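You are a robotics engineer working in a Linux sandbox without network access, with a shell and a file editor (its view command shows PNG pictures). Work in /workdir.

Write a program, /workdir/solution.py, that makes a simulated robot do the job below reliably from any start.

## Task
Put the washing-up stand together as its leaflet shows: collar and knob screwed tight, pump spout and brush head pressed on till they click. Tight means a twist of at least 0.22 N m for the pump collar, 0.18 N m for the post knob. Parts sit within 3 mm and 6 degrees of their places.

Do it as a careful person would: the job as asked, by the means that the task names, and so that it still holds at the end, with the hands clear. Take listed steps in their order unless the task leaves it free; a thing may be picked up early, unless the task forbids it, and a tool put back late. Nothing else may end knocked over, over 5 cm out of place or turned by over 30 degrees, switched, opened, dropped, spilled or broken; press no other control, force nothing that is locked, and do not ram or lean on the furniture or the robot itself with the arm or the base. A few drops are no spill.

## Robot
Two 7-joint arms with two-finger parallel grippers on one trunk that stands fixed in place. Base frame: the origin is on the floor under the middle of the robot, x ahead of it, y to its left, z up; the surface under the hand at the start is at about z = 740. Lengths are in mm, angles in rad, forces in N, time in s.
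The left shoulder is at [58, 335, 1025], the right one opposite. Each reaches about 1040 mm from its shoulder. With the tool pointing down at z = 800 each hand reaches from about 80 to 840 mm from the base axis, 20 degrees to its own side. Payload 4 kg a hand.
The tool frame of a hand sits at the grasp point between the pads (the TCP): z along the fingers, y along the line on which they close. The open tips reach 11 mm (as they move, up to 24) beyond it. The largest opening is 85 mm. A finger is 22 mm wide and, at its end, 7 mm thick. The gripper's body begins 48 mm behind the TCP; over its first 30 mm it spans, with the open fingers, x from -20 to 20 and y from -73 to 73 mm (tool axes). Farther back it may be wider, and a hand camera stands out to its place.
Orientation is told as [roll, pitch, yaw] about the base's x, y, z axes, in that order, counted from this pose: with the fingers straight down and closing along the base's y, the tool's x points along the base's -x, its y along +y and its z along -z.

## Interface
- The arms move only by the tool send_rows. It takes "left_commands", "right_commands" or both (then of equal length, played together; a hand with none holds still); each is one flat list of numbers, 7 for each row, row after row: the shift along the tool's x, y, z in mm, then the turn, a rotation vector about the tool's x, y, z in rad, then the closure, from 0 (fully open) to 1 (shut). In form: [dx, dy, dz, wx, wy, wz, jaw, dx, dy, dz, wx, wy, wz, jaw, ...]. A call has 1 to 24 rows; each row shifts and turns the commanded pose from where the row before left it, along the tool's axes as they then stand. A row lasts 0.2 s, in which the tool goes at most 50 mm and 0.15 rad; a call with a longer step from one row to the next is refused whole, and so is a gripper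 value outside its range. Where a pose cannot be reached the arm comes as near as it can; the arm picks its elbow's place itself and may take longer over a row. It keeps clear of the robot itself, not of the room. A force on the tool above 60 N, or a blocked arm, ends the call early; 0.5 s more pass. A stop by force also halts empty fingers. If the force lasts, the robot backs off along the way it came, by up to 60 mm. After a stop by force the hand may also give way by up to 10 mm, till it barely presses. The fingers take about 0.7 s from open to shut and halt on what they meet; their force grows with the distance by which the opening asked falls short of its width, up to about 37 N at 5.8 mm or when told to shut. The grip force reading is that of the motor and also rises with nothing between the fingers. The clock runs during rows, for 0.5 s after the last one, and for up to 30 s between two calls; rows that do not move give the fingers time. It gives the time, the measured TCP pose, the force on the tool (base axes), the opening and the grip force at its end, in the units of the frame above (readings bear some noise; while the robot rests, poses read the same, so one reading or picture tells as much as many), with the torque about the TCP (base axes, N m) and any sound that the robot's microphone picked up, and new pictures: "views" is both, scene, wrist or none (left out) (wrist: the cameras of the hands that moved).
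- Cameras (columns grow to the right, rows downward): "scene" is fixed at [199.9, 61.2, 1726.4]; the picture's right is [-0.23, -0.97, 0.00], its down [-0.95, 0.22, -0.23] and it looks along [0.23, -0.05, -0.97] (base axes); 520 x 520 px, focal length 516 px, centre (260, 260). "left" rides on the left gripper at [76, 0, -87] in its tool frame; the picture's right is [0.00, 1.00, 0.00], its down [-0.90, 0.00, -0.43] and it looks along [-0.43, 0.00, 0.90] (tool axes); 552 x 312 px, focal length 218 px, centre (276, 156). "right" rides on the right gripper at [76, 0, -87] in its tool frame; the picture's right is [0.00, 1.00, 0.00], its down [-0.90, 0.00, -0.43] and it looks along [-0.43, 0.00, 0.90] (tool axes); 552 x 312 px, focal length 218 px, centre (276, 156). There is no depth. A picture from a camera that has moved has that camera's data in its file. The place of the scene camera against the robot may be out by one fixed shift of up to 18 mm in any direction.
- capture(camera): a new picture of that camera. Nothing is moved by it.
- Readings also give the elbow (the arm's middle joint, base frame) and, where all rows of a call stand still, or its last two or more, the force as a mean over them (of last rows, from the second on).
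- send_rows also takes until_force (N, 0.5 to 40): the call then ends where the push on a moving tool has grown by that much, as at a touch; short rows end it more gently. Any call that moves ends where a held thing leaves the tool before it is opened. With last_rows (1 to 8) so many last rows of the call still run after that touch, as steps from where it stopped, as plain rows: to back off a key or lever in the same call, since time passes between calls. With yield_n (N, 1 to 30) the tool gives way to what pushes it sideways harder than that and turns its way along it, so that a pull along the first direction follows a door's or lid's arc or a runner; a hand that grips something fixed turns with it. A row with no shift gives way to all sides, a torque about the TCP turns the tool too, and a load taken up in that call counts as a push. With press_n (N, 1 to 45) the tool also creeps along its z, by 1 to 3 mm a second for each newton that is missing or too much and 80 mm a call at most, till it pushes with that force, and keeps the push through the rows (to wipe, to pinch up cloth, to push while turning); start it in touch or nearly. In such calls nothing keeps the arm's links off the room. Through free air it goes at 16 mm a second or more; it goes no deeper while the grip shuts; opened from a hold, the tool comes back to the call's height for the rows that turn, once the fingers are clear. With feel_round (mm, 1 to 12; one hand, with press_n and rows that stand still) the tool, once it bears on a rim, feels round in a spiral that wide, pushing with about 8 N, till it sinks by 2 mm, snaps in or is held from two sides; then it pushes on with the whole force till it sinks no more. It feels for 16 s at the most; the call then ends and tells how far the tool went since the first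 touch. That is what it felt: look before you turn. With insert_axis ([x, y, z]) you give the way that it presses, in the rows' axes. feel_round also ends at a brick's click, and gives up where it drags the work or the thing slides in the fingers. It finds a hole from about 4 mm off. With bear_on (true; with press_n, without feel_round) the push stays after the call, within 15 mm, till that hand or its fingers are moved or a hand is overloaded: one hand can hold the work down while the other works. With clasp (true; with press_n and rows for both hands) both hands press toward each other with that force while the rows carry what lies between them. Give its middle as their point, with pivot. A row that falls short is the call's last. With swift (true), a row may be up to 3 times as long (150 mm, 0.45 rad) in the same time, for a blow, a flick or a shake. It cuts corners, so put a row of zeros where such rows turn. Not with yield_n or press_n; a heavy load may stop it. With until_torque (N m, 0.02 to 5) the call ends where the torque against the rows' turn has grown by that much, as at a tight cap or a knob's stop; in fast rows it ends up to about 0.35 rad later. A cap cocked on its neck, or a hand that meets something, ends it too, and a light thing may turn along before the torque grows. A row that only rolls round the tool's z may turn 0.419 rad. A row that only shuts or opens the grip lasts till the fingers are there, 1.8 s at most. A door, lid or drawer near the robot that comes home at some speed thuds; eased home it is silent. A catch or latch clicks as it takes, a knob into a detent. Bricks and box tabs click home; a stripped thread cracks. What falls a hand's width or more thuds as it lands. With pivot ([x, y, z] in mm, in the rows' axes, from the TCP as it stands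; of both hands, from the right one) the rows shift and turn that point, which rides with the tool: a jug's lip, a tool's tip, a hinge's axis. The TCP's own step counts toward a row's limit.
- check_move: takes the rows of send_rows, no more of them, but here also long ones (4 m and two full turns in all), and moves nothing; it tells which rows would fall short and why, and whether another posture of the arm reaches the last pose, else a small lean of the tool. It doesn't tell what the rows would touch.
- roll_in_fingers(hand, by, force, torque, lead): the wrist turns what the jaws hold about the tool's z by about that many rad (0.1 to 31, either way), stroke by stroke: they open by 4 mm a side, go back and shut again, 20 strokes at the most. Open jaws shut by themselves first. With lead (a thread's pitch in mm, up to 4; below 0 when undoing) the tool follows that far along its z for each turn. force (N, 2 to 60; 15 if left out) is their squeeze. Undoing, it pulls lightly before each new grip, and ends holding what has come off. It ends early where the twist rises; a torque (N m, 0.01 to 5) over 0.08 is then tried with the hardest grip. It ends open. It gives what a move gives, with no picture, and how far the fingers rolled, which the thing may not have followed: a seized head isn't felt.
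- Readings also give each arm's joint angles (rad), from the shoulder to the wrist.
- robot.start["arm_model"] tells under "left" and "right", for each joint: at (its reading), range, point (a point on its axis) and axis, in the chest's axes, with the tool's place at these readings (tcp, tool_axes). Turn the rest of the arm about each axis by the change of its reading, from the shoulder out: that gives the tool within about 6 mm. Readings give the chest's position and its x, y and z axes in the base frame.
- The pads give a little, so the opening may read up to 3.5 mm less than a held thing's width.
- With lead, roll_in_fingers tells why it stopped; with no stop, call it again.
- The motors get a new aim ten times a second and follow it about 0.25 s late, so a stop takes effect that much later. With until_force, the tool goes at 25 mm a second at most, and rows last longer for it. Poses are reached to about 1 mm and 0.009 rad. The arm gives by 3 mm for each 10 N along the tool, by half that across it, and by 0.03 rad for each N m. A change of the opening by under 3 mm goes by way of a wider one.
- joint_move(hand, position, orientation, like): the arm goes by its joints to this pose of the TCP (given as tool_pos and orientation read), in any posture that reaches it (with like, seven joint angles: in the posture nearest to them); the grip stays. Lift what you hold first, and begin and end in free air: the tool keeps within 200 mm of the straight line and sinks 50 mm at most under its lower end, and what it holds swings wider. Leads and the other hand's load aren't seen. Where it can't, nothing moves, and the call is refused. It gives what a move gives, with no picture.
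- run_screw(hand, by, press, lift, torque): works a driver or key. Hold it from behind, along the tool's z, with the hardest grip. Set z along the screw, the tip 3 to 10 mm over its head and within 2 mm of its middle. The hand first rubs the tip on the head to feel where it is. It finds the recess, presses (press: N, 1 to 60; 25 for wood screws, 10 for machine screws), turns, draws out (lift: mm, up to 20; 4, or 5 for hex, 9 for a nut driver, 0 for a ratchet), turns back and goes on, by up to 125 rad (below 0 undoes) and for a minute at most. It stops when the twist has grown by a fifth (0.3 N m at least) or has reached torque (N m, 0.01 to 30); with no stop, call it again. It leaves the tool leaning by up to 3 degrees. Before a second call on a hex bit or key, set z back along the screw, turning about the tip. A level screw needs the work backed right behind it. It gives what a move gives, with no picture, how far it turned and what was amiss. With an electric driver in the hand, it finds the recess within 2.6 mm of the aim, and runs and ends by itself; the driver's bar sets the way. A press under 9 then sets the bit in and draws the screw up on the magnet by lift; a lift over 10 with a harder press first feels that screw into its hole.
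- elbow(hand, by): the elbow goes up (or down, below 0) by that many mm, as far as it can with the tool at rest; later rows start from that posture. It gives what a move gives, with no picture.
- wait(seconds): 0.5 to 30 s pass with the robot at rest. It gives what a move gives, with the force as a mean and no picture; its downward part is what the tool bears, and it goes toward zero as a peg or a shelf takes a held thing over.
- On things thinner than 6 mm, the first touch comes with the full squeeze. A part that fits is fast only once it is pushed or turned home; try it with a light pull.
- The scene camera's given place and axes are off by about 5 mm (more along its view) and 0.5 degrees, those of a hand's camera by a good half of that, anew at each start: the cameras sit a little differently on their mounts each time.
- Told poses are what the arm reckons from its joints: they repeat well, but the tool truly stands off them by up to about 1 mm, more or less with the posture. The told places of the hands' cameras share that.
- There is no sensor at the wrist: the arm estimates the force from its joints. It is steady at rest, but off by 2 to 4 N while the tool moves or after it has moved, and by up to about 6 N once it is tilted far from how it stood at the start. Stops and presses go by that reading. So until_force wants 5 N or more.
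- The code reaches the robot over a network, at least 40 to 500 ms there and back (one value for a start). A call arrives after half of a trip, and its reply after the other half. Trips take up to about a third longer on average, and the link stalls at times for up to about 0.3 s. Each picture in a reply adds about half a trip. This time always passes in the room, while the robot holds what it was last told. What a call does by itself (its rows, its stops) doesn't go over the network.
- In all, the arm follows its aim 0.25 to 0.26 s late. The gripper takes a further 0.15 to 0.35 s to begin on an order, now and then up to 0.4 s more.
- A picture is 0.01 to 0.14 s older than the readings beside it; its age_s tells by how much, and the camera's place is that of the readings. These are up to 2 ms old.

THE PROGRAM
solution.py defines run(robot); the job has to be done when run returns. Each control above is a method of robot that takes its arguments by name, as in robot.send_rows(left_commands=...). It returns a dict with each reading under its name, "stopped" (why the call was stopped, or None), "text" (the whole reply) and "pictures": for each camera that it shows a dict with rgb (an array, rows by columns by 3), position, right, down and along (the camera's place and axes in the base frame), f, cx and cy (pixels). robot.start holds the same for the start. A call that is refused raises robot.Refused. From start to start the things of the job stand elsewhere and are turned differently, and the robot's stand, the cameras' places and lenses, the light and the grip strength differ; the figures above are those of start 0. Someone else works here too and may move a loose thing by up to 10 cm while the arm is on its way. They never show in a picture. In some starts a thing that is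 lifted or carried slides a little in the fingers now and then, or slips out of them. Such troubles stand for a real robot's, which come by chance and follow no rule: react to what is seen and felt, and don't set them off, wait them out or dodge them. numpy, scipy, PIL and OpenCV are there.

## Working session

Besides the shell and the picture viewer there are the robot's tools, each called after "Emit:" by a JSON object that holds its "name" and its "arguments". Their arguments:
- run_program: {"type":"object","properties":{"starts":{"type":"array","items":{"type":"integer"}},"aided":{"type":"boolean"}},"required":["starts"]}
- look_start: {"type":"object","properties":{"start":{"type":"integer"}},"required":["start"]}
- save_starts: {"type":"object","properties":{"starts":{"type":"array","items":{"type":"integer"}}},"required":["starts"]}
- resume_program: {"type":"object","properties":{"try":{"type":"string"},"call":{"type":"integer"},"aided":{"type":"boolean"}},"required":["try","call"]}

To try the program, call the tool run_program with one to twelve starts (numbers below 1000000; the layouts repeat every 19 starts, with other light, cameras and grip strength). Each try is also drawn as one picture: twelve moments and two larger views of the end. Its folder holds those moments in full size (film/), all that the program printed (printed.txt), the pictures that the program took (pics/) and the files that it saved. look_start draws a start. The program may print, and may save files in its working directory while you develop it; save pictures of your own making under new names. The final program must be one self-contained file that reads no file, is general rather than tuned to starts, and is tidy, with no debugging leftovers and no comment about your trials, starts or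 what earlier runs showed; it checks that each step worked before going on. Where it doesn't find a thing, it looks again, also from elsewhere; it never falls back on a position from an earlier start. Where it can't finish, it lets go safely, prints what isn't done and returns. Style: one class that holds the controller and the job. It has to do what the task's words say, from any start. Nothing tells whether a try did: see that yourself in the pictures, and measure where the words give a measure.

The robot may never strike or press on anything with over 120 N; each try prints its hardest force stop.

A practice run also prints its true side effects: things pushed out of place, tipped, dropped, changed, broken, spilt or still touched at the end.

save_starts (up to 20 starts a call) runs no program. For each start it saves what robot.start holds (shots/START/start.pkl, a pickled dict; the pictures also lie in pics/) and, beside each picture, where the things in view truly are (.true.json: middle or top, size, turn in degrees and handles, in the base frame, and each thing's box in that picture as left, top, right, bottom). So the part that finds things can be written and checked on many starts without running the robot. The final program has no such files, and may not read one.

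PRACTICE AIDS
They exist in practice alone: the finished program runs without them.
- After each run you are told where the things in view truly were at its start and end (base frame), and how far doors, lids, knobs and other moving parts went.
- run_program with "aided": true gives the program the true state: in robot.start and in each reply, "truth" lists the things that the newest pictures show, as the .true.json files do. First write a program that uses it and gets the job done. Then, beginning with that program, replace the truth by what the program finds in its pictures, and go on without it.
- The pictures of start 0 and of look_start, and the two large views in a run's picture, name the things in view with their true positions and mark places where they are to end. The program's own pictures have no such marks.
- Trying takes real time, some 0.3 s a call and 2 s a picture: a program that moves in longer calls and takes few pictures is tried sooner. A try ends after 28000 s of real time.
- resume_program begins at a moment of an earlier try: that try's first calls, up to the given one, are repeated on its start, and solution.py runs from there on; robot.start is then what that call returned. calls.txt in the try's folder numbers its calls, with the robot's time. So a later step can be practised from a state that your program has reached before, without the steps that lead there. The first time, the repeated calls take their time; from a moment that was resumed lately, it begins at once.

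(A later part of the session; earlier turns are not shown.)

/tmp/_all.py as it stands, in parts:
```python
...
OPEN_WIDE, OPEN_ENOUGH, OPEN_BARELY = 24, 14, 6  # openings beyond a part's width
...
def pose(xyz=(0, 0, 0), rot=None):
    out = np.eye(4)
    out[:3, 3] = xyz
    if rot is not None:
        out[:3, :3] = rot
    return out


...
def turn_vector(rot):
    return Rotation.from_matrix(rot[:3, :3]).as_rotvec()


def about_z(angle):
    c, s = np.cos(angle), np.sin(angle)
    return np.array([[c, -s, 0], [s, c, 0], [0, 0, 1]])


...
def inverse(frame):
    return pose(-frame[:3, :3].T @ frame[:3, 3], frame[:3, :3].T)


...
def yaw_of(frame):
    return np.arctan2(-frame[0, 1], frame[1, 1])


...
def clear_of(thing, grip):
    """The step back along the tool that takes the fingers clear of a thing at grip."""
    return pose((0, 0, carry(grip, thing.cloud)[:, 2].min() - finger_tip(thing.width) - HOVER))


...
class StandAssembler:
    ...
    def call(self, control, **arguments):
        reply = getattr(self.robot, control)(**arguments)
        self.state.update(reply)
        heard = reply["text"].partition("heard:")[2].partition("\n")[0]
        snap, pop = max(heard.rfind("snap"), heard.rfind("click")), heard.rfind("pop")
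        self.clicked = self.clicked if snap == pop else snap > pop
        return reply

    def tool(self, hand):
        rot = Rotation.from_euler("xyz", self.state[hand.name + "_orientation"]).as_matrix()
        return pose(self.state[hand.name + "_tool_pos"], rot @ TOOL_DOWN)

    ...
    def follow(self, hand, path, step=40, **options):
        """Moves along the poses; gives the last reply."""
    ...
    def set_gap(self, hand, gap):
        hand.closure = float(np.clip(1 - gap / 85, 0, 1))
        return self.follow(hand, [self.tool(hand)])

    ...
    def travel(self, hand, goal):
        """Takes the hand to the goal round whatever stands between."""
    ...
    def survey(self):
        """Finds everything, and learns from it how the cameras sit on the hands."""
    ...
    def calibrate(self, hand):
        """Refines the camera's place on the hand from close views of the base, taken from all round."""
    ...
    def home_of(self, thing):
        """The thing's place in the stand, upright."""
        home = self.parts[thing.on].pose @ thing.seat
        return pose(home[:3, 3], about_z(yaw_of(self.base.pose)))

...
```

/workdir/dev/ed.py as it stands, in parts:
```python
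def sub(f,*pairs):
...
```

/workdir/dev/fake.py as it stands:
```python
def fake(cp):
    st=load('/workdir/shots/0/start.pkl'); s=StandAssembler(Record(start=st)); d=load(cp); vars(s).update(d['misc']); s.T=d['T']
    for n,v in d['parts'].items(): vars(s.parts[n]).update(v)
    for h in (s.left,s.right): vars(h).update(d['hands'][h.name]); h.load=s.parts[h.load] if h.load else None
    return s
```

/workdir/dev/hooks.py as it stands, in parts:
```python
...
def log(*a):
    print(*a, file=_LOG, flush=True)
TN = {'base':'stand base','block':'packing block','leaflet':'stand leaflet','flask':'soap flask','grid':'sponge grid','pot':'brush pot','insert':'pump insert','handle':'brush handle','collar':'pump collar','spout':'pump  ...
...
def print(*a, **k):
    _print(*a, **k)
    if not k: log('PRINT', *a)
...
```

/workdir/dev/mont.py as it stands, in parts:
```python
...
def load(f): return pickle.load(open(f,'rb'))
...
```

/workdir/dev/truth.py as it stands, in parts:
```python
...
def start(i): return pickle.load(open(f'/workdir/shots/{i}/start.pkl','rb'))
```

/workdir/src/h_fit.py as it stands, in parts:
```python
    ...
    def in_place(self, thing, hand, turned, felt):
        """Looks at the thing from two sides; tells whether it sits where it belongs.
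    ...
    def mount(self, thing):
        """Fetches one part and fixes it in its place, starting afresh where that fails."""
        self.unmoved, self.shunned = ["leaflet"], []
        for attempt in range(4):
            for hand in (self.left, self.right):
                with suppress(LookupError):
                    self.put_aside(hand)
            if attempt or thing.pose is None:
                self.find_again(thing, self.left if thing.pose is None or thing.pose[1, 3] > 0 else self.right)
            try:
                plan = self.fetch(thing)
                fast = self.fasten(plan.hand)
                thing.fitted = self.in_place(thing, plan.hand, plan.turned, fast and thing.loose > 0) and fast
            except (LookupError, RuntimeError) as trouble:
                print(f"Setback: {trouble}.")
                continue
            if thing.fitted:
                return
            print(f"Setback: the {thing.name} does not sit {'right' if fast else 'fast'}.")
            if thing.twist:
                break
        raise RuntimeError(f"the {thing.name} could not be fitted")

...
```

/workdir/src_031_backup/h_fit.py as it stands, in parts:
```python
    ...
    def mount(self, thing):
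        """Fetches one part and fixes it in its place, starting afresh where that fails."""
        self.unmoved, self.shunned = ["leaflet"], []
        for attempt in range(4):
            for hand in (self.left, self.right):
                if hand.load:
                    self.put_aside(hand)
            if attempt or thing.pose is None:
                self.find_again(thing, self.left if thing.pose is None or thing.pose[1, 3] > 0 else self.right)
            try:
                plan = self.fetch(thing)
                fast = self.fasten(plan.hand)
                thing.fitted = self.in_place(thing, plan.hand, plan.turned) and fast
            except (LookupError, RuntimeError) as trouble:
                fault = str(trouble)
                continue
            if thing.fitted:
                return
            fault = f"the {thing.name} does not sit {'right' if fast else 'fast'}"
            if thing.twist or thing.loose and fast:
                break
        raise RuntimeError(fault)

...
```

```bash
cd /workdir && grep -n -A70 "DROPPED pot" runs/032_start223/log.txt | grep -v '^[0-9]*- *#' | cut -c1-200 | head -50; cat dev/again.py; cat dev/hooks.py | head -120
```

```text
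246:DROPPED pot [479.0, -274.0, 763.0] tilt 90 from [527. -58. 906.]
247-PRINT Looking again: dropped.
248-FIND AGAIN pot at [526.8 -57.7 927.1] y11.4 l0.2 | err [ 47.8 216.3 164.1] y-115.0 l90
250-  view 47 right
252-  view 48 right
254-  view 49 right
255-search pot True 46s [47, 48, 49] 0@12:0.23 0@-0:0.59 0@26:0.22 0@70:0.22 90@-0:0.86 90@26:0.24 90@70:0.24 180@-0:0.61 180@26:0.18 180@70:0.22 0.86 at [ 478.7 -273.6  762.8] y155.3 l90.0 | err [-0.
258-  view 50 right
260-  view 51 right
262-  view 52 right
263-search pot False 25s [50, 51, 52] 0@-0:0.31 90@-0:0.80 180@-0:0.40 87@-1:0.75 170@-2:0.50 88@-1:0.76 91@-0:0.76 170@-2:0.51 88@-1:0.76
266-  view 53 right
269-  view 54 right
271-  view 55 right
273-  view 56 right
275-  view 57 right
277-  view 58 right
278-search pot True 45s [47, 48, 49, 53, 54, 55, 56, 57, 58] 0@12:0.23 0@-0:0.54 0@26:0.22 90@-0:0.84 90@26:0.25 90@70:0.14 180@-0:0.61 180@26:0.23 88@-2:0.86 101@21:0.21 173@-5:0.63 88@-2:0.86 90@-2:
281-  view 59 right
283-  view 60 right
289-  view 61 right
290-search pot False 14s [59, 60, 61] 0@-0:0.35 90@-0:0.76 180@-0:0.39 86@-1:0.73 175@-2:0.46 173@-1:0.49 87@-1:0.75 172@-3:0.45 170@-2:0.47
294-  view 62 left
297-  view 63 left
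302-  view 64 left
304-  view 65 left
306-  view 66 left
308-  view 67 left
309-search pot True 66s [47, 48, 49, 53, 54, 55, 56, 57, 58, 62, 63, 64, 65, 66, 67] 0@12:0.19 0@-0:0.56 90@-0:0.83 90@26:0.26 90@70:0.16 180@-0:0.62 180@26:0.23 88@-2:0.85 138@20:0.19 178@-1:0.60 174
316-  view 68 right
# re-run logged tumbled searches offline: again.py run:part:idx,idx ...
exec(open('/workdir/dev/rests.py').read().split("def case(")[0])
for a in sys.argv[1:]:
    run,name,idx=a.split(':'); d=glob.glob('/workdir/runs/'+run)[0]; s,vs=state(d,eval('['+idx+']')); t=s.parts[name]; t0=time.time()
    ok=s.search(t,vs,.3,tumbled=True); T=vs[-1].rec['T'].get(TN[name])
    print(a,ok,*((round(belief(t,vs,s.standing([t])),2),'l',round(lean_of(t.pose)/DEG),'err',(carry(t.pose,np.mean(bounds(t.shape),0))-T['centre']).round(),T['tilt']) if ok else ()),f'{time.time()-t0:.0f}s',flush=True)


import pickle, time, traceback
np.set_printoptions(precision=2, suppress=True, linewidth=220)
_LOG = open('log.txt', 'w')
def log(*a):
    print(*a, file=_LOG, flush=True)
TN = {'base':'stand base','block':'packing block','leaflet':'stand leaflet','flask':'soap flask','grid':'sponge grid','pot':'brush pot','insert':'pump insert','handle':'brush handle','collar':'pump collar','spout':'pump spout','head':'brush head','post':'square post','bar':'cloth bar','knob':'post knob'}
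class Dev(StandAssembler):
    nview = 0; ncall = 0
    def __init__(s, robot):
        s.T = {t['name']: t for t in robot.start.get('truth') or []}
        super().__init__(robot)
    def call(s, control, **a):
        r = super().call(control, **a); s.ncall += 1
        for t in r.get('truth') or []: s.T[t['name']] = t
        h = a.get('hand') or ('left' if 'left_commands' in a else 'right' if 'right_commands' in a else None)
        extra = [l for l in r['text'].split('\n') if not l.startswith(('time_s', 'left_', 'right_', 'chest', 'left joints', 'right joints', 'taken', 'stops so far', 'hardest press'))]
        if h and control != 'check_move':
            log(f"  #{s.ncall} {s.state['time_s']:.0f}s {control.replace('send_rows', '')} {h[0]}", *[(f'{len(v) // 7}r' if 'commands' in k else f'{k}={v}') for k, v in a.items() if k not in ('hand', 'insert_axis', 'position', 'orientation', 'like')], '|', *s.state[h + '_tool_pos'], '|', *(np.degrees(s.state[h + '_orientation']).round(1)), 'F', *np.round(s.state[h + '_force']).astype(int), 'Tz', s.state[h + '_torque'][2], 'g', s.state[h + '_finger_gap'], 'j', ','.join(f'{q:.1f}' for q in s.state[h + '_joint angles']), 'u', round(unease(getattr(s, h), s.arm(getattr(s, h)), s.left_bound), 2), 'el', round(s.state[h + '_elbow'][1]), *[e.replace("the force on the tool changed by as much as was asked; the commanded pose now lies on the row's line, as far along as the tool got", 'TOUCH') for e in extra])
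        elif extra: log(f'  #{s.ncall}', control, *extra)
        return r
    def view(s, hand, picture):
        v = super().view(hand, picture); v.index = s.nview
        pickle.dump(dict(pic=picture, hand=hand.name, tool=v.tool, gap=s.gap(hand), mount=hand.mount, tone=getattr(hand, 'table_tone', None), T=dict(s.T), ncall=s.ncall,
                         parts={n: (p.pose, p.held, p.fitted) for n, p in s.parts.items()}), open(f'v{s.nview:03d}.pkl', 'wb'))
        log(f'  view {s.nview} {hand.name}'); s.nview += 1
        return v
    def search(s, thing, views, *a, **k):
        _POL.clear(); t0 = time.time(); r = super().search(thing, views, *a, **k)
        log('search', thing.name, r, f'{time.time() - t0:.0f}s', *([[v.index for v in views], *_POL] if k else []), *([round(belief(thing, views, s.standing()), 2), s.vs(thing)] if r else [])); return r
    def measure(s, thing, views, *a, **k):
        p0 = thing.pose; _FITS.clear(); r = super().measure(thing, views, *a, **k)
        log('measure', thing.name + '*' * thing.held, r, [v.index for v in views], *[f'{b:.2f}{(q @ [*thing.pivot, 1] - p0 @ [*thing.pivot, 1])[:3].round(1)}' for b, q in _FITS], s.vs(thing, views[-1].tool)); return r
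    def vs(s, p, tool=None):
        if p.pose is None: return 'nowhere'
        if p.held and tool is None: tool = s.tool(s.left if s.left.load else s.right)
        q = tool @ p.pose if p.held else p.pose
        t = s.T.get(TN[p.name]); c = carry(q, np.mean(bounds(p.shape), 0))
        return f"at {c.round(1)} y{yaw_of(q) / DEG:.1f} l{lean_of(q) / DEG:.1f}" + (f" | err {(c - t['centre']).round(1)} y{t['yaw']} l{t['tilt']}" if t else '')
    def checkpoint(s, name):
        hs = {h.name: {k: (v.name if k == 'load' and v else v) for k, v in vars(h).items()} for h in (s.left, s.right)}
        ps = {n: {k: v for k, v in vars(p).items() if k in ('pose', 'held', 'fitted', 'pivot')} for n, p in s.parts.items()}
        pickle.dump(dict(hands=hs, parts=ps, T=s.T, misc={k: v for k, v in vars(s).items() if k in ('left_bound', 'bare', 'foreign', 'clicked', 'ncall', 'nview')}), open(f'cp_{name}.pkl', 'wb'))
        log('== checkpoint', name, 'call', s.ncall, 't', s.state['time_s'])
    def restore(s, blob):
        import base64
        d = pickle.loads(base64.b64decode(blob)); vars(s).update(d['misc']); s.T = {**d['T'], **s.T}
        for n, v in d['parts'].items(): vars(s.parts[n]).update(v)
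        for h in (s.left, s.right):
            d['hands'][h.name].pop('rest'); vars(h).update(d['hands'][h.name]); h.load = s.parts[h.load] if h.load else None
    def take(s, thing, r):
        log('take', thing.name, r.hand.name, round(float(r.cost), 1), 'tilt', round(float(180 - lean_of(thing.pose @ r.grasp.pose) / DEG)), 'lean', round(float(np.arcsin(abs((thing.pose @ r.grasp.pose)[2, 1])) / DEG)), 'w', r.grasp.width, 'spare', round(r.opening - r.grasp.width), 'to', r.goal[:3, 3].round(), round(float(lean_of(r.turned) / DEG)))
        ok = super().take(thing, r)
        if not ok: log('TAKE FAILED', thing.name)
        else: log('held', thing.name, carry(thing.pose, thing.pivot), turn_vector(thing.pose @ r.grasp.pose) / DEG, 'force', s.state[r.hand.name + '_gripper_force'])
        return ok
    def mount(s, thing):
        super().mount(thing); s.checkpoint(thing.name)
    def sink(s, hand, till):
        r = super().sink(hand, till)
        if not r: s.look(hand); log('SINK FAILED', hand.load.name, s.vs(hand.load))
        return r
    def press(s, hand, *a, **k):
        r = super().press(hand, *a, **k)
        if hand.load and hand.load.on: log('press', hand.load.name, np.round(a, 1), k, 'left', (s.tool(hand) @ hand.load.pose)[:3, 3] - s.home_of(hand.load)[:3, 3], 'F', r[hand.name + '_force'])
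        return r
    def find_again(s, thing, hand):
        log('FIND AGAIN', thing.name, s.vs(thing)); return super().find_again(thing, hand)
    def calibrate(s, h):
        m = h.mount; super().calibrate(h); log('calib', h.name, h.mount[:3, 3] - m[:3, 3], turn_vector(inverse(m) @ h.mount) / DEG)
    def in_place(s, thing, hand, turned, felt):
        r = super().in_place(thing, hand, turned, felt); o = inverse(s.home_of(thing) @ turned) @ thing.pose
        log('in_place' if r else 'NOT IN PLACE', thing.name, o[:3, 3].round(1), (turn_vector(o) / DEG).round(1)); return r
    def plan_detour(s, thing):
        t0 = time.time(); r = super().plan_detour(thing); log('detour' if r else 'NO PLAN', thing.name, f'{time.time() - t0:.0f}s', s.vs(thing))
        if not r: s.checkpoint('noplan_' + thing.name)
        return r
    def travel(s, hand, goal):
        try: return super().travel(hand, goal)
        except RuntimeError: log('NO WAY', hand.name, goal[:3, 3].round(), round(180 - lean_of(goal) / DEG), posture(hand, goal)); s.checkpoint(f'noway_{s.ncall}'); pickle.dump((goal, {k: v for k, v in s.state.items() if k != 'pictures'}), open(f'noway_{s.ncall}.pkl', 'wb')); raise
    def withdraw(s, hand):
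        log('withdraw', hand.name); return super().withdraw(hand)
_FITS = []; _refined = refined; _print = print
def refined(*a):
    r = _refined(*a); _FITS.append((r.belief, r.pose)); return r
_POL = []; _polished = polished
def polished(t, f, *a):
    r = _polished(t, f, *a); _POL.append(f'{lean_of(r.pose) / DEG:.0f}@{carry(r.pose, t.cloud)[:, 2].min() - TABLE:.0f}:{r.belief:.2f}'); return r
def print(*a, **k):
    _print(*a, **k)
    if not k: log('PRINT', *a)
def begin(robot):
    if STATE:
        r = robot.wait(seconds=0.5); st = pickle.loads(__import__('base64').b64decode(START))
        for k, v in {**st, **{k: v for k, v in r.items() if k != 'pictures'}}.items(): robot.start[k] = v
    s = Dev(robot)
    if STATE: s.restore(STATE); s.ncall += 1
    return s
```

```bash
cd /workdir && grep -n -A14 "^def overlap" src/*.py; grep -n -A16 "^def share_in_sight" src/*.py; sed -n 1,30p dev/rests.py; grep -n "head" runs/032_start223/log.txt | head -5 | cut -c1-200; sed -n 255p runs/032_start223/log.txt
```

```text
src/c_find.py:207:def overlap(thing, other):
src/c_find.py-208-    return np.mean(distance(other.shape, carry(inverse(other.pose) @ thing.pose, thing.cloud)) < -1) > 0.1
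src/c_find.py:146:def share_in_sight(thing, view, others):
src/c_find.py-147-    return np.mean(in_sight(view, carry(thing.pose, thing.cloud), [o for o in others if o.name != thing.name]))
src/c_find.py-148-
src/c_find.py-149-
src/c_find.py-150-def refined(thing, views, others, slack):
src/c_find.py-151-    """The pose near the thing's present one that suits the pictures best, and the belief in it."""
src/c_find.py-152-    starts = [(np.zeros(6), (3, 2, 2))]
src/c_find.py-153-    if slack.max() > 4:
src/c_find.py-154-        starts.append((np.zeros(6), (7, 4, 2, 2)))
src/c_find.py-155-        starts += [(side * hop, (4, 3, 2)) for hop in np.diag(HOPS)[slack > 0.7 * HOPS] for side in (-1, 1)]
src/c_find.py-156-    elif thing.held and slack[2]:
src/c_find.py-157-        starts += [(hop, (3, 2, 2)) for hop in SAGS]
src/c_find.py-158-    best, trial = Record(belief=-1), copy(thing)
src/c_find.py-159-
src/c_find.py-160-    def better(start, hop, reaches, least=-1):
src/c_find.py-161-        trial.slack, trial.pose = slack, nudged(start, hop, thing.middle)
src/c_find.py-162-        fit([trial], views, others, reaches)
exec(open('/workdir/dev/off.py').read()); exec(open('/workdir/dev/fake.py').read())
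import re
_pol=polished; OUT=[]
def polished(t,f,vs,others,slack):
    r=_pol(t,f,vs,others,slack); q=copy(t); q.pose=r.pose; a,n=edge_tally(q,vs,others); c=colour_support(q,vs,others)
    if r.belief>.35 and slack is not TUMBLED: OUT.append(f'{lean_of(r.pose)/DEG:.0f}'+(f'y{np.degrees(np.arctan2(r.pose[1,2],r.pose[0,2])):.0f}' if on_side(r.pose) else '')+f':b{r.belief:.2f},n{n:.0f},c{c:.2f},E{evidence(t,r,vs,others):.0f}')
    return r
def state(d,idx):
    vs,_=load_views(d,idx,True); s=StandAssembler(Record(start=load('/workdir/shots/0/start.pkl')))
    for n,(po,held,fitted) in vs[-1].rec['parts'].items(): s.parts[n].pose=None if held else po; s.parts[n].fitted=fitted
    for v in vs:
        if v.hand.table_tone is None: v.hand.table_tone=load(d+'/cp_flask.pkl')['hands'][v.hand.name]['table_tone']
    return s,vs
def case(run,name,idx=None):
    d=glob.glob('/workdir/runs/'+run)[0]
    if idx is None:
        m=re.search(rf'measure {name} True (\[.*?\])',open(d+'/log.txt').read())
        if not m: return
        idx=eval(m[1])
    s,vs=state(d,idx); OUT.clear(); t=s.parts[name]; l0=lean_of(t.pose)/DEG; y0=np.degrees(np.arctan2(t.pose[1,2],t.pose[0,2]))
    ok=s.search(t,vs,tumbled=True); print(run[-2:],name,f'{l0:.0f}'+(f'y{y0:.0f}' if on_side(t.pose) else ''),'->',round(lean_of(t.pose)/DEG) if ok else None,' '.join(OUT).replace('0.','.'),flush=True)
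if __name__=='__main__':
    for a in sys.argv[1:]:
        a=a.split(':'); case(a[0],a[1],eval('['+a[2]+']') if len(a)>2 else None)
1:TODO [np.str_('insert'), np.str_('head'), np.str_('pot'), np.str_('grid')]
63:search head True 15s 0.76 at [ 474.7 -309.   758.1] y-17.7 l0.0 | err [-0.3  1.   0.1] y170.0 l0
search pot True 46s [47, 48, 49] 0@12:0.23 0@-0:0.59 0@26:0.22 0@70:0.22 90@-0:0.86 90@26:0.24 90@70:0.24 180@-0:0.61 180@26:0.18 180@70:0.22 0.86 at [ 478.7 -273.6  762.8] y155.3 l90.0 | err [-0.3  0.4 -0.2] y-115.0 l90
```

```bash
cd /workdir && cat src/ab_parts.py | sed -n 1,200p; sed -n 1,60p src/a_geom.py; grep -n -A12 "^def clear_of\|^def rows_along" src/*.py
```

```text
# ------------------------------------------------------------------- parts

def pinch(width, centres, spins=()):
    """Ways to hold a part at any of the centres: from the side at the spins or, with none, by top and bottom."""
    axes = [about_z(spin * DEG) for spin in spins] or [turn((side * np.pi / 2, 0, 0)) for side in (-1, 1)]
    return [Record(width=width, frame=pose(centre, rot)) for centre, rot in product(centres, axes)]


def resting(thing, lean, spin):
    """The thing's pose with its middle over the origin and its lowest point level with it."""
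    rot = about_y(lean * DEG) @ about_z(spin * DEG)
    return pose(-np.append(rot[:2] @ thing.middle, (thing.cloud @ rot[2]).min()), rot)


def part(name, shape, symmetry, on=None, seat=(0, 0, 0), width=0, low=0, depth=0, bite=19,
         spins=None, tilts=(0, -10, 10, -20, 20), slides=(0,), pinches=(), rests=((0, 0), (90, 0), (180, 0)),
         loose=0, lead=0, twist=0):
    """A part, with its origin under its middle.

    symmetry: the least turn that leaves it the same (0: round). It belongs at
    seat in the frame of the part named by on, and goes in by depth to get
    there; the last of that way, loose, is pressed or, given a lead and a
    twist, screwed. It is gripped across width; the pads stay above the height
    low, and its axis crosses them bite from their tips. The hand may spin round
    that axis, tilt about its closing line and slide across both. pinches: other
    holds, good enough to pick it up after a fall. rests: the ways in which the
    part can lie on the table, as its lean and its spin, the usual one first.
    These turns are in degrees.
    """
    cloud, colours = surface(shape, 6 if on else 10)
    turns = np.arange(0, 2 * np.pi - 0.01, symmetry or ROUND_STEP)
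    thing = Record(name=name, shape=shape, cloud=cloud, colours=colours, middle=np.mean(bounds(shape), axis=0) * UP,
                   symmetry=symmetry, flat=0 < symmetry < 2 * np.pi, turns=[pose(rot=about_z(a)) for a in turns],
                   on=on, seat=pose(seat), depth=depth, loose=loose, lead=lead, twist=twist,
                   width=width, low=low, bite=bite, spins=turns if spins is None else np.radians(spins),
                   slides=slides, pinches=pinches, sway=SWAYING * (low > 50), size=np.ptp(cloud, axis=0),
                   pose=None, held=False, fitted=False, slack=ON_TABLE, pivot=np.zeros(3))
    thing.rests = [resting(thing, *rest) for rest in rests]
    thing.grasps = usual_grasps(thing, np.radians(tilts)) if on else []
    return thing


def make_parts():
    full, half, quarter = 2 * np.pi, np.pi, np.pi / 2
    slants = (0, -10, 10, -20, 20, -30, 30, -42, 42)
    all_round, crosswise, lengthwise = range(0, 360, 15), (0, 180), (90, 270)
    parts = [
        part("base", [box(249.7, 119.7, 0, 26, "beige"),
                      box(53.5, 53.5, 12.3, 26.5, at=(-85, -12), hole=True),
                      box(73.7, 49.6, 19.6, 26.5, at=(0, -24), hole=True),
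                      disc(23.8, 11.5, 26.5, at=(85, -14), hole=True),
                      box(16.6, 16.6, 6, 26.5, at=(0, 36), hole=True)], full, rests=[(0, 0)]),
        part("block", [box(104, 48, 0, 70, "wood")], half, rests=[(0, 0)]),
        part("leaflet", [box(420, 297, -1, 0, "paper")], full, rests=[(63, 90)]),
        part("flask", [box(51.3, 51.3, 0, 79.8, "green", fillet=3), disc(14.9, 79.8, 94, "green"),
                       lathe([(8.3, 4), (8.3, 92.5), (10.7, 94.5)], hole=True)],
             quarter, "base", (-85, -12, 12), width=52, low=38, depth=14),
        part("grid", [box(71.7, 47.8, 0, 16, "brown")]
             + [box(5, 34.5, -0.5, 16.5, at=(12 * k, 0), hole=True) for k in range(-2, 3)],
             half, "base", (0, -24, 20), width=48, low=8, depth=6, bite=6,
             tilts=(0, -10, 10), slides=(0, -10, 10, -20, 20), rests=[(0, 0), (90, 0), (90, 90)],
             pinches=pinch(48, product((0, -30, 30), [0], (8, 16)), crosswise)
             + pinch(72, product([0], (0, -20, 20), (8, 16)), lengthwise)
             + pinch(16, product((0, -30, 30), (0, -18, 18), [8]))),
        part("pot", [disc(22.8, 0, 42, "green"), lathe([(15.7, 7.3), (15.7, 40.2), (17.9, 42.5)], hole=True)],
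             0, "base", (85, -14, 12), width=45.6, low=17, depth=14, bite=12,
             pinches=pinch(45.6, [(0, 0, 7), (0, 0, 35)], all_round) + pinch(42, [(0, 0, 21)])),
        part("insert", [disc(3, 0, 46, "white"), lathe([(4, 46), (8, 56), (8, 77)], "white"),
                        disc(13.9, 77, 80.2, "white"), disc(7.1, 80.2, 96.3, "white"),
                        lathe([(4, 96.3), (4, 106.5), (3.2, 108)], "steel")],
             0, "flask", (0, 0, 16), width=15, low=81.5, depth=78, bite=8, tilts=slants, rests=[(82, 0)],
             pinches=pinch(15, [(0, 0, 63), (0, 0, 94)], all_round) + pinch(6, [(0, 0, 12), (0, 0, 33)], all_round)),
        part("handle", [lathe([(14.9, 0), (14.9, 33), (9.3, 49.4), (10.2, 110.5)], "wood"),
                        lathe([(4.9, 110.5), (4.9, 120.3), (4, 121.5)], "wood")],
             0, "pot", (0, 0, 7.6), width=21.2, low=70, depth=35, rests=[(0, 0), (93, 0)],
             pinches=pinch(20, [(0, 0, 62), (0, 0, 95)], all_round) + pinch(29.6, [(0, 0, 16)], all_round)),
        part("collar", [lathe([(18.9, 0), (18.9, 14), (19.4, 16)], "steel"), disc(7.7, 12, 16.5, hole=True),
                        disc(15.5, -0.5, 13.5, hole=True)],
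             0, "flask", (0, 0, 84), width=38.8, low=2.5, depth=41, bite=7, tilts=(0,),
             loose=7.5, lead=2.5, twist=0.22, pinches=pinch(16, [(0, 0, 8)])),
        part("spout", [lathe([(11.8, 0), (11.8, 20.7), (9.3, 24.2)], "black"),
                       box(8, 26, 17, 22.3, "black", at=(0, -22.7)), disc(4.3, -0.5, 12, hole=True)],
             full, "collar", (0, 0, 28), width=24, low=2.5, depth=12, bite=10, loose=7,
             spins=(90, 270, 70, 110, 250, 290), rests=[(0, 0), (90, 13), (90, 167), (180, 0)],
             pinches=pinch(47.3, product([0], [-12], (12, 15, 18, 21, 24)), (0, -13, 13, 180, 167, 193))
             + pinch(24.2, [(0, 0, 12.1)])),
        part("head", [disc(20.9, 0, 16.5, "wood"), lathe([(18.7, 16.5), (21.2, 36.2)], "straw"),
                      disc(5.3, -0.5, 11, hole=True)],
             0, "handle", (0, 0, 110.3), width=42, low=2.5, depth=11, bite=7, loose=5,
             pinches=pinch(42, [(0, 0, 32)], all_round) + pinch(36.2, [(0, 0, 18.1)])),
        part("post", [box(15.6, 15.6, 0, 170.5, "brown"), box(9.8, 9.8, 170.5, 181.3, "brown"),
                      disc(2.5, 181.3, 194, "steel")],
             quarter, "base", (0, 36, 6), width=16, low=130, depth=20, tilts=slants, rests=[(90, 0)],
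             pinches=pinch(16, product([0], [0], range(15, 170, 24)), crosswise + lengthwise)),
        part("bar", [box(149.7, 21.7, 0, 12, "brown"), box(10.6, 10.6, -0.5, 12.5, hole=True),
                     disc(4, 12, 26, "steel", at=(66, 0)), disc(4, 12, 26, "steel", at=(-66, 0))],
             half, "post", (0, 0, 170), width=22, low=2, depth=24, bite=6,
             tilts=(0, -10, 10), slides=(0, -15, 15, -30, 30, -45, 45), rests=[(0, 0), (90, 90), (153, 90), (180, 0)],
             pinches=pinch(22, product(range(-72, 73, 24), [0], (3, 9)), crosswise)
             + pinch(12, product(range(-48, 49, 24), [0], [6])) + pinch(8, [(-66, 0, 25), (66, 0, 25)], lengthwise)),
        part("knob", [lathe([(13, 0), (13, 15.4), (10.3, 19)], "black"), disc(3, -0.5, 13, hole=True)],
             0, "bar", (0, 0, 12), width=27, low=2.5, depth=12, bite=7, tilts=(0,),
             loose=6, lead=1, twist=0.18, pinches=pinch(19, [(0, 0, 9.5)])),
    ]
    return {p.name: p for p in parts}
"""Assembles the washing-up stand with two arms, guided by the hand cameras.

Every part is known by its shape alone. It is found by matching that shape to
the edges and colours in the pictures, is measured again from close by just
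before it is used, and is checked in the hand and once more in its place.
Lengths are in mm, angles in rad, forces in N; a pose is a 4 x 4 matrix.
"""
from contextlib import suppress
from copy import copy
from functools import cache
from itertools import accumulate, product
from operator import attrgetter
from types import SimpleNamespace as Record

import cv2
import numpy as np
from scipy import ndimage
from scipy.spatial.transform import Rotation
from scipy.special import expit

DEG = np.pi / 180
TABLE = 740.0
UP = np.array([0.0, 0.0, 1.0])
TOOL_DOWN = np.diag([-1.0, 1.0, -1.0])
BOX_EDGES = np.array([[np.roll([end, i, j], axis) for end in (0, 1)] for axis, i, j in np.ndindex(3, 2, 2)])
HOLE_OVERRUN = 0.5  # holes stand this far out of the face that they open
EDGE_SPREAD = 1.0  # pixels
BELIEF, COST = attrgetter("belief"), attrgetter("cost")

# How freely a pose may change in a fit: three shifts, then three turns.
MOUNT_SLACK = np.array([3, 3, 3, 0.4 * DEG, 0.4 * DEG, 0.4 * DEG])
ON_TABLE = np.array([20, 20, 0, 0, 0, 0.5])
CLOSE_BY = np.array([10, 10, 0.4, 0, 0, 0.2])
LEANING = np.array([10, 10, 0.4, 0.03, 0.03, 0.2])
SEATED = np.array([1.5, 1.5, 0, 0, 0, 0.05])
ANYHOW = np.array([10, 10, 10, 0.05, 0.05, 0.2])
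GRIPPED = np.array([1, 0.5, 0, 0, 0, 0.1])
SAGGED = np.array([0.2, 0.4, 4, 0, 0, 0.1])
SLID = np.array([5, 0.3, 5, 0, 0.1, 0.1])
TUMBLED = np.array([10, 10, 10, 0.4, 0.4, 0.4])
SWAYING = np.array([0, 0, 0, 0.01, 0.015, 0])  # added for tall parts
HOPS = np.array([6, 6, 6, 0.5, 0.5, 0.5])  # between the poses from which a wide fit sets out
SAGS = np.outer([-3, 3, -6, 6, 9, 12, 15, 18, 21, 24], np.eye(6)[2])  # how a load may slide along the fingers
SWIVELS = np.outer(np.radians([-5, 5, -10, 10, -15, 15, -21, 21]), np.eye(6)[5])  # and turn between them

STEPS = ("flask", "grid", "pot", "insert", "handle", "collar", "spout", "head", "post", "bar", "knob")
SEARCH_ORDER = ("block", "leaflet", "post", "flask", "handle", "pot", "head", "grid", "bar", "spout",
                "knob", "insert", "collar")
PACKED = {"insert": 4, "post": 30}  # how high these stand in the packing block
SEEN, SURE, CERTAIN, CLEARLY_BETTER = 0.4, 0.7, 0.9, 0.08  # on the scale of belief, 0 to 1
ROUND_STEP = 15 * DEG  # how finely the ways round a round part are tried
ANY_TILT = np.radians(sorted(range(-180, 180, 10), key=abs))
ANY_YAW = np.radians(range(0, 360, 30))
OPEN_WIDE, OPEN_ENOUGH, OPEN_BARELY = 24, 14, 6  # openings beyond a part's width
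HOVER = 22
ARM_GIVE = 0.3  # mm for each N along the tool
LIGHT_PUSH = 8
STROKE = 2.4  # the wrist's turn between two grips when screwing
NEAR_ENOUGH, SQUARE_ENOUGH = 3, 6 * DEG

src/d_arm.py:71:def clear_of(thing, grip):
src/d_arm.py-72-    """The step back along the tool that takes the fingers clear of a thing at grip."""
src/d_arm.py-73-    return pose((0, 0, carry(grip, thing.cloud)[:, 2].min() - finger_tip(thing.width) - HOVER))
src/d_arm.py-74-
src/d_arm.py-75-
src/d_arm.py-76-@cache
src/d_arm.py-77-def hand_shape(gap):
src/d_arm.py-78-    """Fingers, gripper body, camera and wrist in the tool's frame."""
src/d_arm.py-79-    return finger_shape(gap) + [disc(53, -150, -81), disc(48, -360, -150),
src/d_arm.py-80-                                box(56, 44, -132, -76, at=(80, 0)), box(50, 96, -205, -140, at=(58, 0))]
src/d_arm.py-81-
src/d_arm.py-82-
src/d_arm.py-83-HAND_CLOUD = surface(hand_shape(85), 25)[0]
--
src/d_arm.py:190:def rows_along(start, path, closure, step):
src/d_arm.py-191-    """Rows for send_rows, none longer than step."""
src/d_arm.py-192-    rows, here = [], start
src/d_arm.py-193-    for goal in path:
src/d_arm.py-194-        shift, spin = goal[:3, 3] - here[:3, 3], turn_vector(inverse(here) @ goal)
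src/d_arm.py-195-        count = max(1, int(np.ceil(max(np.linalg.norm(shift) / step, np.linalg.norm(spin) / 0.145))))
src/d_arm.py-196-        for k in range(count):
src/d_arm.py-197-            axes = here[:3, :3] @ turn(spin * k / count)
src/d_arm.py-198-            rows.append([*(shift @ axes / count), *(spin / count), closure])
src/d_arm.py-199-        here = goal
src/d_arm.py-200-    return rows
```

```bash
cd /workdir && python3 - <<'P'
import sys; sys.path.insert(0,'dev')
from ed import sub
sub('src/h_fit.py',("""            if thing.twist:
                break
        raise""","""            if thing.twist or thing.loose and fast:
                break
        raise"""))
P
cat > dev/x_twist.py <<'P'
# seats the spout askew on purpose and tries to turn it on its stem
class Tw(Dev):
    def seat(s, hand, turned):
        if hand.load.name == 'spout': turned = turned @ pose(rot=about_z(s.twist))
        return super().seat(hand, turned)
    def fetch(s, t):
        s.lastplan = super().fetch(t); return s.lastplan
    def tr(s):
        s.call('capture', camera='scene')
        log('TRUTH', *[(n, s.T[TN[n]]['yaw'], s.T[TN[n]]['centre'][2]) for n in ('base', 'flask', 'insert', 'collar', 'spout')])
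def run(robot):
    s = Tw(robot); s.twist = .25 if int(sum(robot.start['left_tool_pos']) * 10) % 2 else -.25; log('TWIST', s.twist)
    try:
        s.survey()
        for h in (s.right, s.left): s.calibrate(h)
        for n in ('flask', 'insert', 'collar'): s.mount(s.parts[n])
        thing = s.parts['spout']
        with suppress(RuntimeError): s.mount(thing)
        plan = s.lastplan; hand, grasp = plan.hand, plan.grasp.pose
        back, level = clear_of(thing, inverse(grasp)), pose(s.home_of(thing)[:3, 3], about_z(yaw_of(thing.pose)))
        s.travel(hand, level @ grasp @ back); s.tr()
        s.follow(hand, [level @ grasp], 5, until_force=9)
        s.set_gap(hand, 0); s.tr()
        d = turn_vector(inverse(level) @ s.home_of(thing))[2]
        for k in range(1, 5):
            s.follow(hand, [level @ pose(rot=about_z(d * k / 4)) @ grasp]); s.tr()
        s.set_gap(hand, thing.width + OPEN_ENOUGH); s.follow(hand, [s.tool(hand) @ back], 12); s.tr()
        s.in_place(thing, hand, plan.turned, True); s.tr()
    except Exception: log(traceback.format_exc()); print('EXC')
P
dev/build.sh dev/x_twist.py
```

```text
1950 solution.py
```

Emit:
{"name": "run_program", "arguments": {"starts": [222,224,231,233], "aided": true}}

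```text
start 222: the program ran to its end; ended at 592 s after 266 calls; force stops 0; side effects: none; picture: runs/033_start222/film.png
truly, at the start (base frame, mm): stand base middle [566.0, 133.0, 753.0], turned -86.0 degrees; soap flask middle [567.0, 349.0, 787.0], turned -1.0 degrees; pump insert middle [482.0, -32.0, 750.0], turned -105.0 degrees; sponge grid middle [301.0, 252.0, 748.0], turned 83.0 degrees; brush pot middle [445.0, -107.0, 761.0], turned 149.0 degrees; brush handle middle [452.0, -176.0, 801.0], turned -144.0 degrees; square post middle [549.0, -131.0, 867.0], turned -95.0 degrees; cloth bar middle [334.0, 33.0, 753.0], turned -120.0 degrees; pump collar middle [387.0, 180.0, 748.0], turned -167.0 degrees; pump spout middle [464.0, 486.0, 752.0], turned -34.0 degrees; brush head middle [299.0, -85.0, 758.0], turned -4.0 degrees; post knob middle [311.0, 345.0, 749.0], turned -179.0 degrees; packing block middle [551.0, -103.0, 775.0], turned -95.0 degrees; link piece middle [595.0, -195.0, 747.0], turned -90.0 degrees
truly, at the end (base frame, mm): stand base middle [566.0, 133.0, 753.0], turned -86.0 degrees; soap flask middle [549.0, 217.0, 799.0], turned 5.0 degrees; pump insert middle [548.0, 217.0, 822.0], turned 58.0 degrees; sponge grid middle [301.0, 252.0, 748.0], turned 83.0 degrees; brush pot middle [445.0, -107.0, 761.0], turned 149.0 degrees; brush handle middle [452.0, -176.0, 801.0], turned -144.0 degrees; square post middle [549.0, -131.0, 867.0], turned -95.0 degrees; cloth bar middle [334.0, 33.0, 753.0], turned -120.0 degrees; pump collar middle [549.0, 217.0, 844.0], turned -113.0 degrees; pump spout middle [536.0, 217.0, 876.0], turned -92.0 degrees; brush head middle [299.0, -85.0, 758.0], turned -4.0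 degrees; post knob middle [311.0, 345.0, 749.0], turned -179.0 degrees; stand leaflet middle [791.0, 195.0, 873.0], turned -92.0 degrees; packing block middle [552.0, -103.0, 775.0], turned -95.0 degrees
Setback: the spout does not sit right.

start 224: the program ran to its end; ended at 598 s after 260 calls; force stops 0; side effects: none; picture: runs/033_start224/film.png
truly, at the start (base frame, mm): stand base middle [478.0, 54.0, 753.0], turned 79.0 degrees; soap flask middle [531.0, 344.0, 787.0], turned -114.0 degrees; pump insert middle [570.0, -153.0, 798.0], turned -88.0 degrees; sponge grid middle [457.0, -163.0, 748.0], turned 107.0 degrees; brush pot middle [304.0, -40.0, 761.0], turned 154.0 degrees; brush handle middle [390.0, -281.0, 801.0], turned -127.0 degrees; square post middle [572.0, -209.0, 867.0], turned -88.0 degrees; cloth bar middle [365.0, -20.0, 753.0], turned -90.0 degrees; pump collar middle [311.0, 161.0, 748.0], turned 49.0 degrees; pump spout middle [466.0, 246.0, 752.0], turned -65.0 degrees; brush head middle [368.0, -213.0, 758.0], turned -57.0 degrees; post knob middle [280.0, -132.0, 749.0], turned -40.0 degrees; packing block middle [571.0, -181.0, 775.0], turned -88.0 degrees; link piece middle [595.0, -295.0, 747.0], turned -90.0 degrees; stand leaflet middle [773.0, -8.0, 873.0], turned -83.0 degrees; power block middle [665.0, -297.0, 751.0], turned -90.0 degrees
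truly, at the end (base frame, mm): stand base middle [478.0, 54.0, 753.0], turned 79.0 degrees; soap flask middle [474.0, -32.0, 799.0], turned -99.0 degrees; pump insert middle [474.0, -32.0, 822.0], turned -128.0 degrees; sponge grid middle [457.0, -163.0, 748.0], turned 107.0 degrees; brush pot middle [304.0, -40.0, 761.0], turned 154.0 degrees; brush handle middle [390.0, -281.0, 801.0], turned -127.0 degrees; square post middle [572.0, -209.0, 867.0], turned -88.0 degrees; cloth bar middle [365.0, -20.0, 753.0], turned -90.0 degrees; pump collar middle [474.0, -32.0, 844.0], turned 1.0 degrees; pump spout middle [486.0, -33.0, 876.0], turned 85.0 degrees; brush head middle [368.0, -213.0, 758.0], turned -57.0 degrees; post knob middle [280.0, -132.0, 749.0], turned -40.0 degrees; packing block middle [571.0, -181.0, 775.0], turned -88.0 degrees; stand leaflet middle [773.0, -8.0, 873.0], turned -83.0 degrees; link piece middle [595.0, -295.0, 747.0], turned -90.0 degrees; power block middle [665.0, -297.0, 751.0], turned -90.0 degrees
Setback: the spout does not sit right.

start 231: the program ran to its end; ended at 601 s after 258 calls; force stops 0; side effects: none; picture: runs/033_start231/film.png
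truly, at the start (base frame, mm): stand base middle [512.0, 57.0, 753.0], turned -93.0 degrees; soap flask middle [635.0, 155.0, 787.0], turned 19.0 degrees; pump insert middle [655.0, -129.0, 798.0], turned -70.0 degrees; sponge grid middle [453.0, 330.0, 748.0], turned -78.0 degrees; brush pot middle [527.0, -323.0, 761.0], turned -57.0 degrees; brush handle middle [374.0, -255.0, 801.0], turned -25.0 degrees; square post middle [674.0, -181.0, 867.0], turned -70.0 degrees; cloth bar middle [378.0, 99.0, 753.0], turned -112.0 degrees; pump collar middle [620.0, -33.0, 748.0], turned -62.0 degrees; pump spout middle [576.0, 305.0, 752.0], turned -137.0 degrees; brush head middle [445.0, -178.0, 758.0], turned 57.0 degrees; post knob middle [363.0, 262.0, 749.0], turned -24.0 degrees; packing block middle [665.0, -155.0, 775.0], turned -70.0 degrees
truly, at the end (base frame, mm): stand base middle [512.0, 57.0, 753.0], turned -93.0 degrees; soap flask middle [504.0, 142.0, 799.0], turned -4.0 degrees; sponge grid middle [453.0, 330.0, 748.0], turned -78.0 degrees; brush pot middle [527.0, -323.0, 761.0], turned -57.0 degrees; brush handle middle [374.0, -255.0, 801.0], turned -25.0 degrees; square post middle [674.0, -181.0, 867.0], turned -70.0 degrees; cloth bar middle [378.0, 99.0, 753.0], turned -112.0 degrees; pump collar middle [504.0, 142.0, 844.0], turned -41.0 degrees; pump spout middle [491.0, 143.0, 876.0], turned -91.0 degrees; brush head middle [445.0, -178.0, 758.0], turned 57.0 degrees; post knob middle [363.0, 262.0, 749.0], turned -24.0 degrees; stand leaflet middle [828.0, 149.0, 873.0], turned -77.0 degrees; packing block middle [665.0, -155.0, 775.0], turned -70.0 degrees
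Setback: the spout does not sit right.

start 233: the program ran to its end; ended at 567 s after 259 calls; force stops 0; side effects: none; picture: runs/033_start233/film.png
truly, at the start (base frame, mm): stand base middle [540.0, 38.0, 753.0], turned -91.0 degrees; soap flask middle [611.0, 289.0, 787.0], turned 168.0 degrees; pump insert middle [527.0, -157.0, 798.0], turned -103.0 degrees; sponge grid middle [357.0, 193.0, 748.0], turned 103.0 degrees; brush pot middle [663.0, 20.0, 761.0], turned 85.0 degrees; brush handle middle [387.0, -12.0, 801.0], turned -18.0 degrees; square post middle [514.0, -212.0, 867.0], turned -103.0 degrees; cloth bar middle [376.0, -176.0, 753.0], turned 90.0 degrees; pump collar middle [660.0, 182.0, 748.0], turned 73.0 degrees; pump spout middle [387.0, 93.0, 752.0], turned 85.0 degrees; brush head middle [645.0, -176.0, 758.0], turned 123.0 degrees; post knob middle [466.0, 324.0, 749.0], turned 164.0 degrees; packing block middle [520.0, -184.0, 775.0], turned -103.0 degrees; link piece middle [645.0, -295.0, 747.0], turned -90.0 degrees
truly, at the end (base frame, mm): stand base middle [540.0, 38.0, 753.0], turned -91.0 degrees; soap flask middle [529.0, 124.0, 799.0], turned 178.0 degrees; pump insert middle [529.0, 124.0, 822.0], turned -7.0 degrees; sponge grid middle [357.0, 193.0, 748.0], turned 103.0 degrees; brush pot middle [663.0, 20.0, 761.0], turned 85.0 degrees; brush handle middle [387.0, -12.0, 801.0], turned -18.0 degrees; square post middle [514.0, -212.0, 867.0], turned -103.0 degrees; cloth bar middle [376.0, -176.0, 753.0], turned 90.0 degrees; pump collar middle [529.0, 124.0, 844.0], turned 100.0 degrees; pump spout middle [517.0, 124.0, 877.0], turned -90.0 degrees; brush head middle [645.0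, -176.0, 758.0], turned 123.0 degrees; post knob middle [466.0, 324.0, 749.0], turned 164.0 degrees; stand leaflet middle [828.0, 81.0, 873.0], turned -86.0 degrees; packing block middle [520.0, -184.0, 775.0], turned -103.0 degrees
Setback: the spout does not sit right.
```

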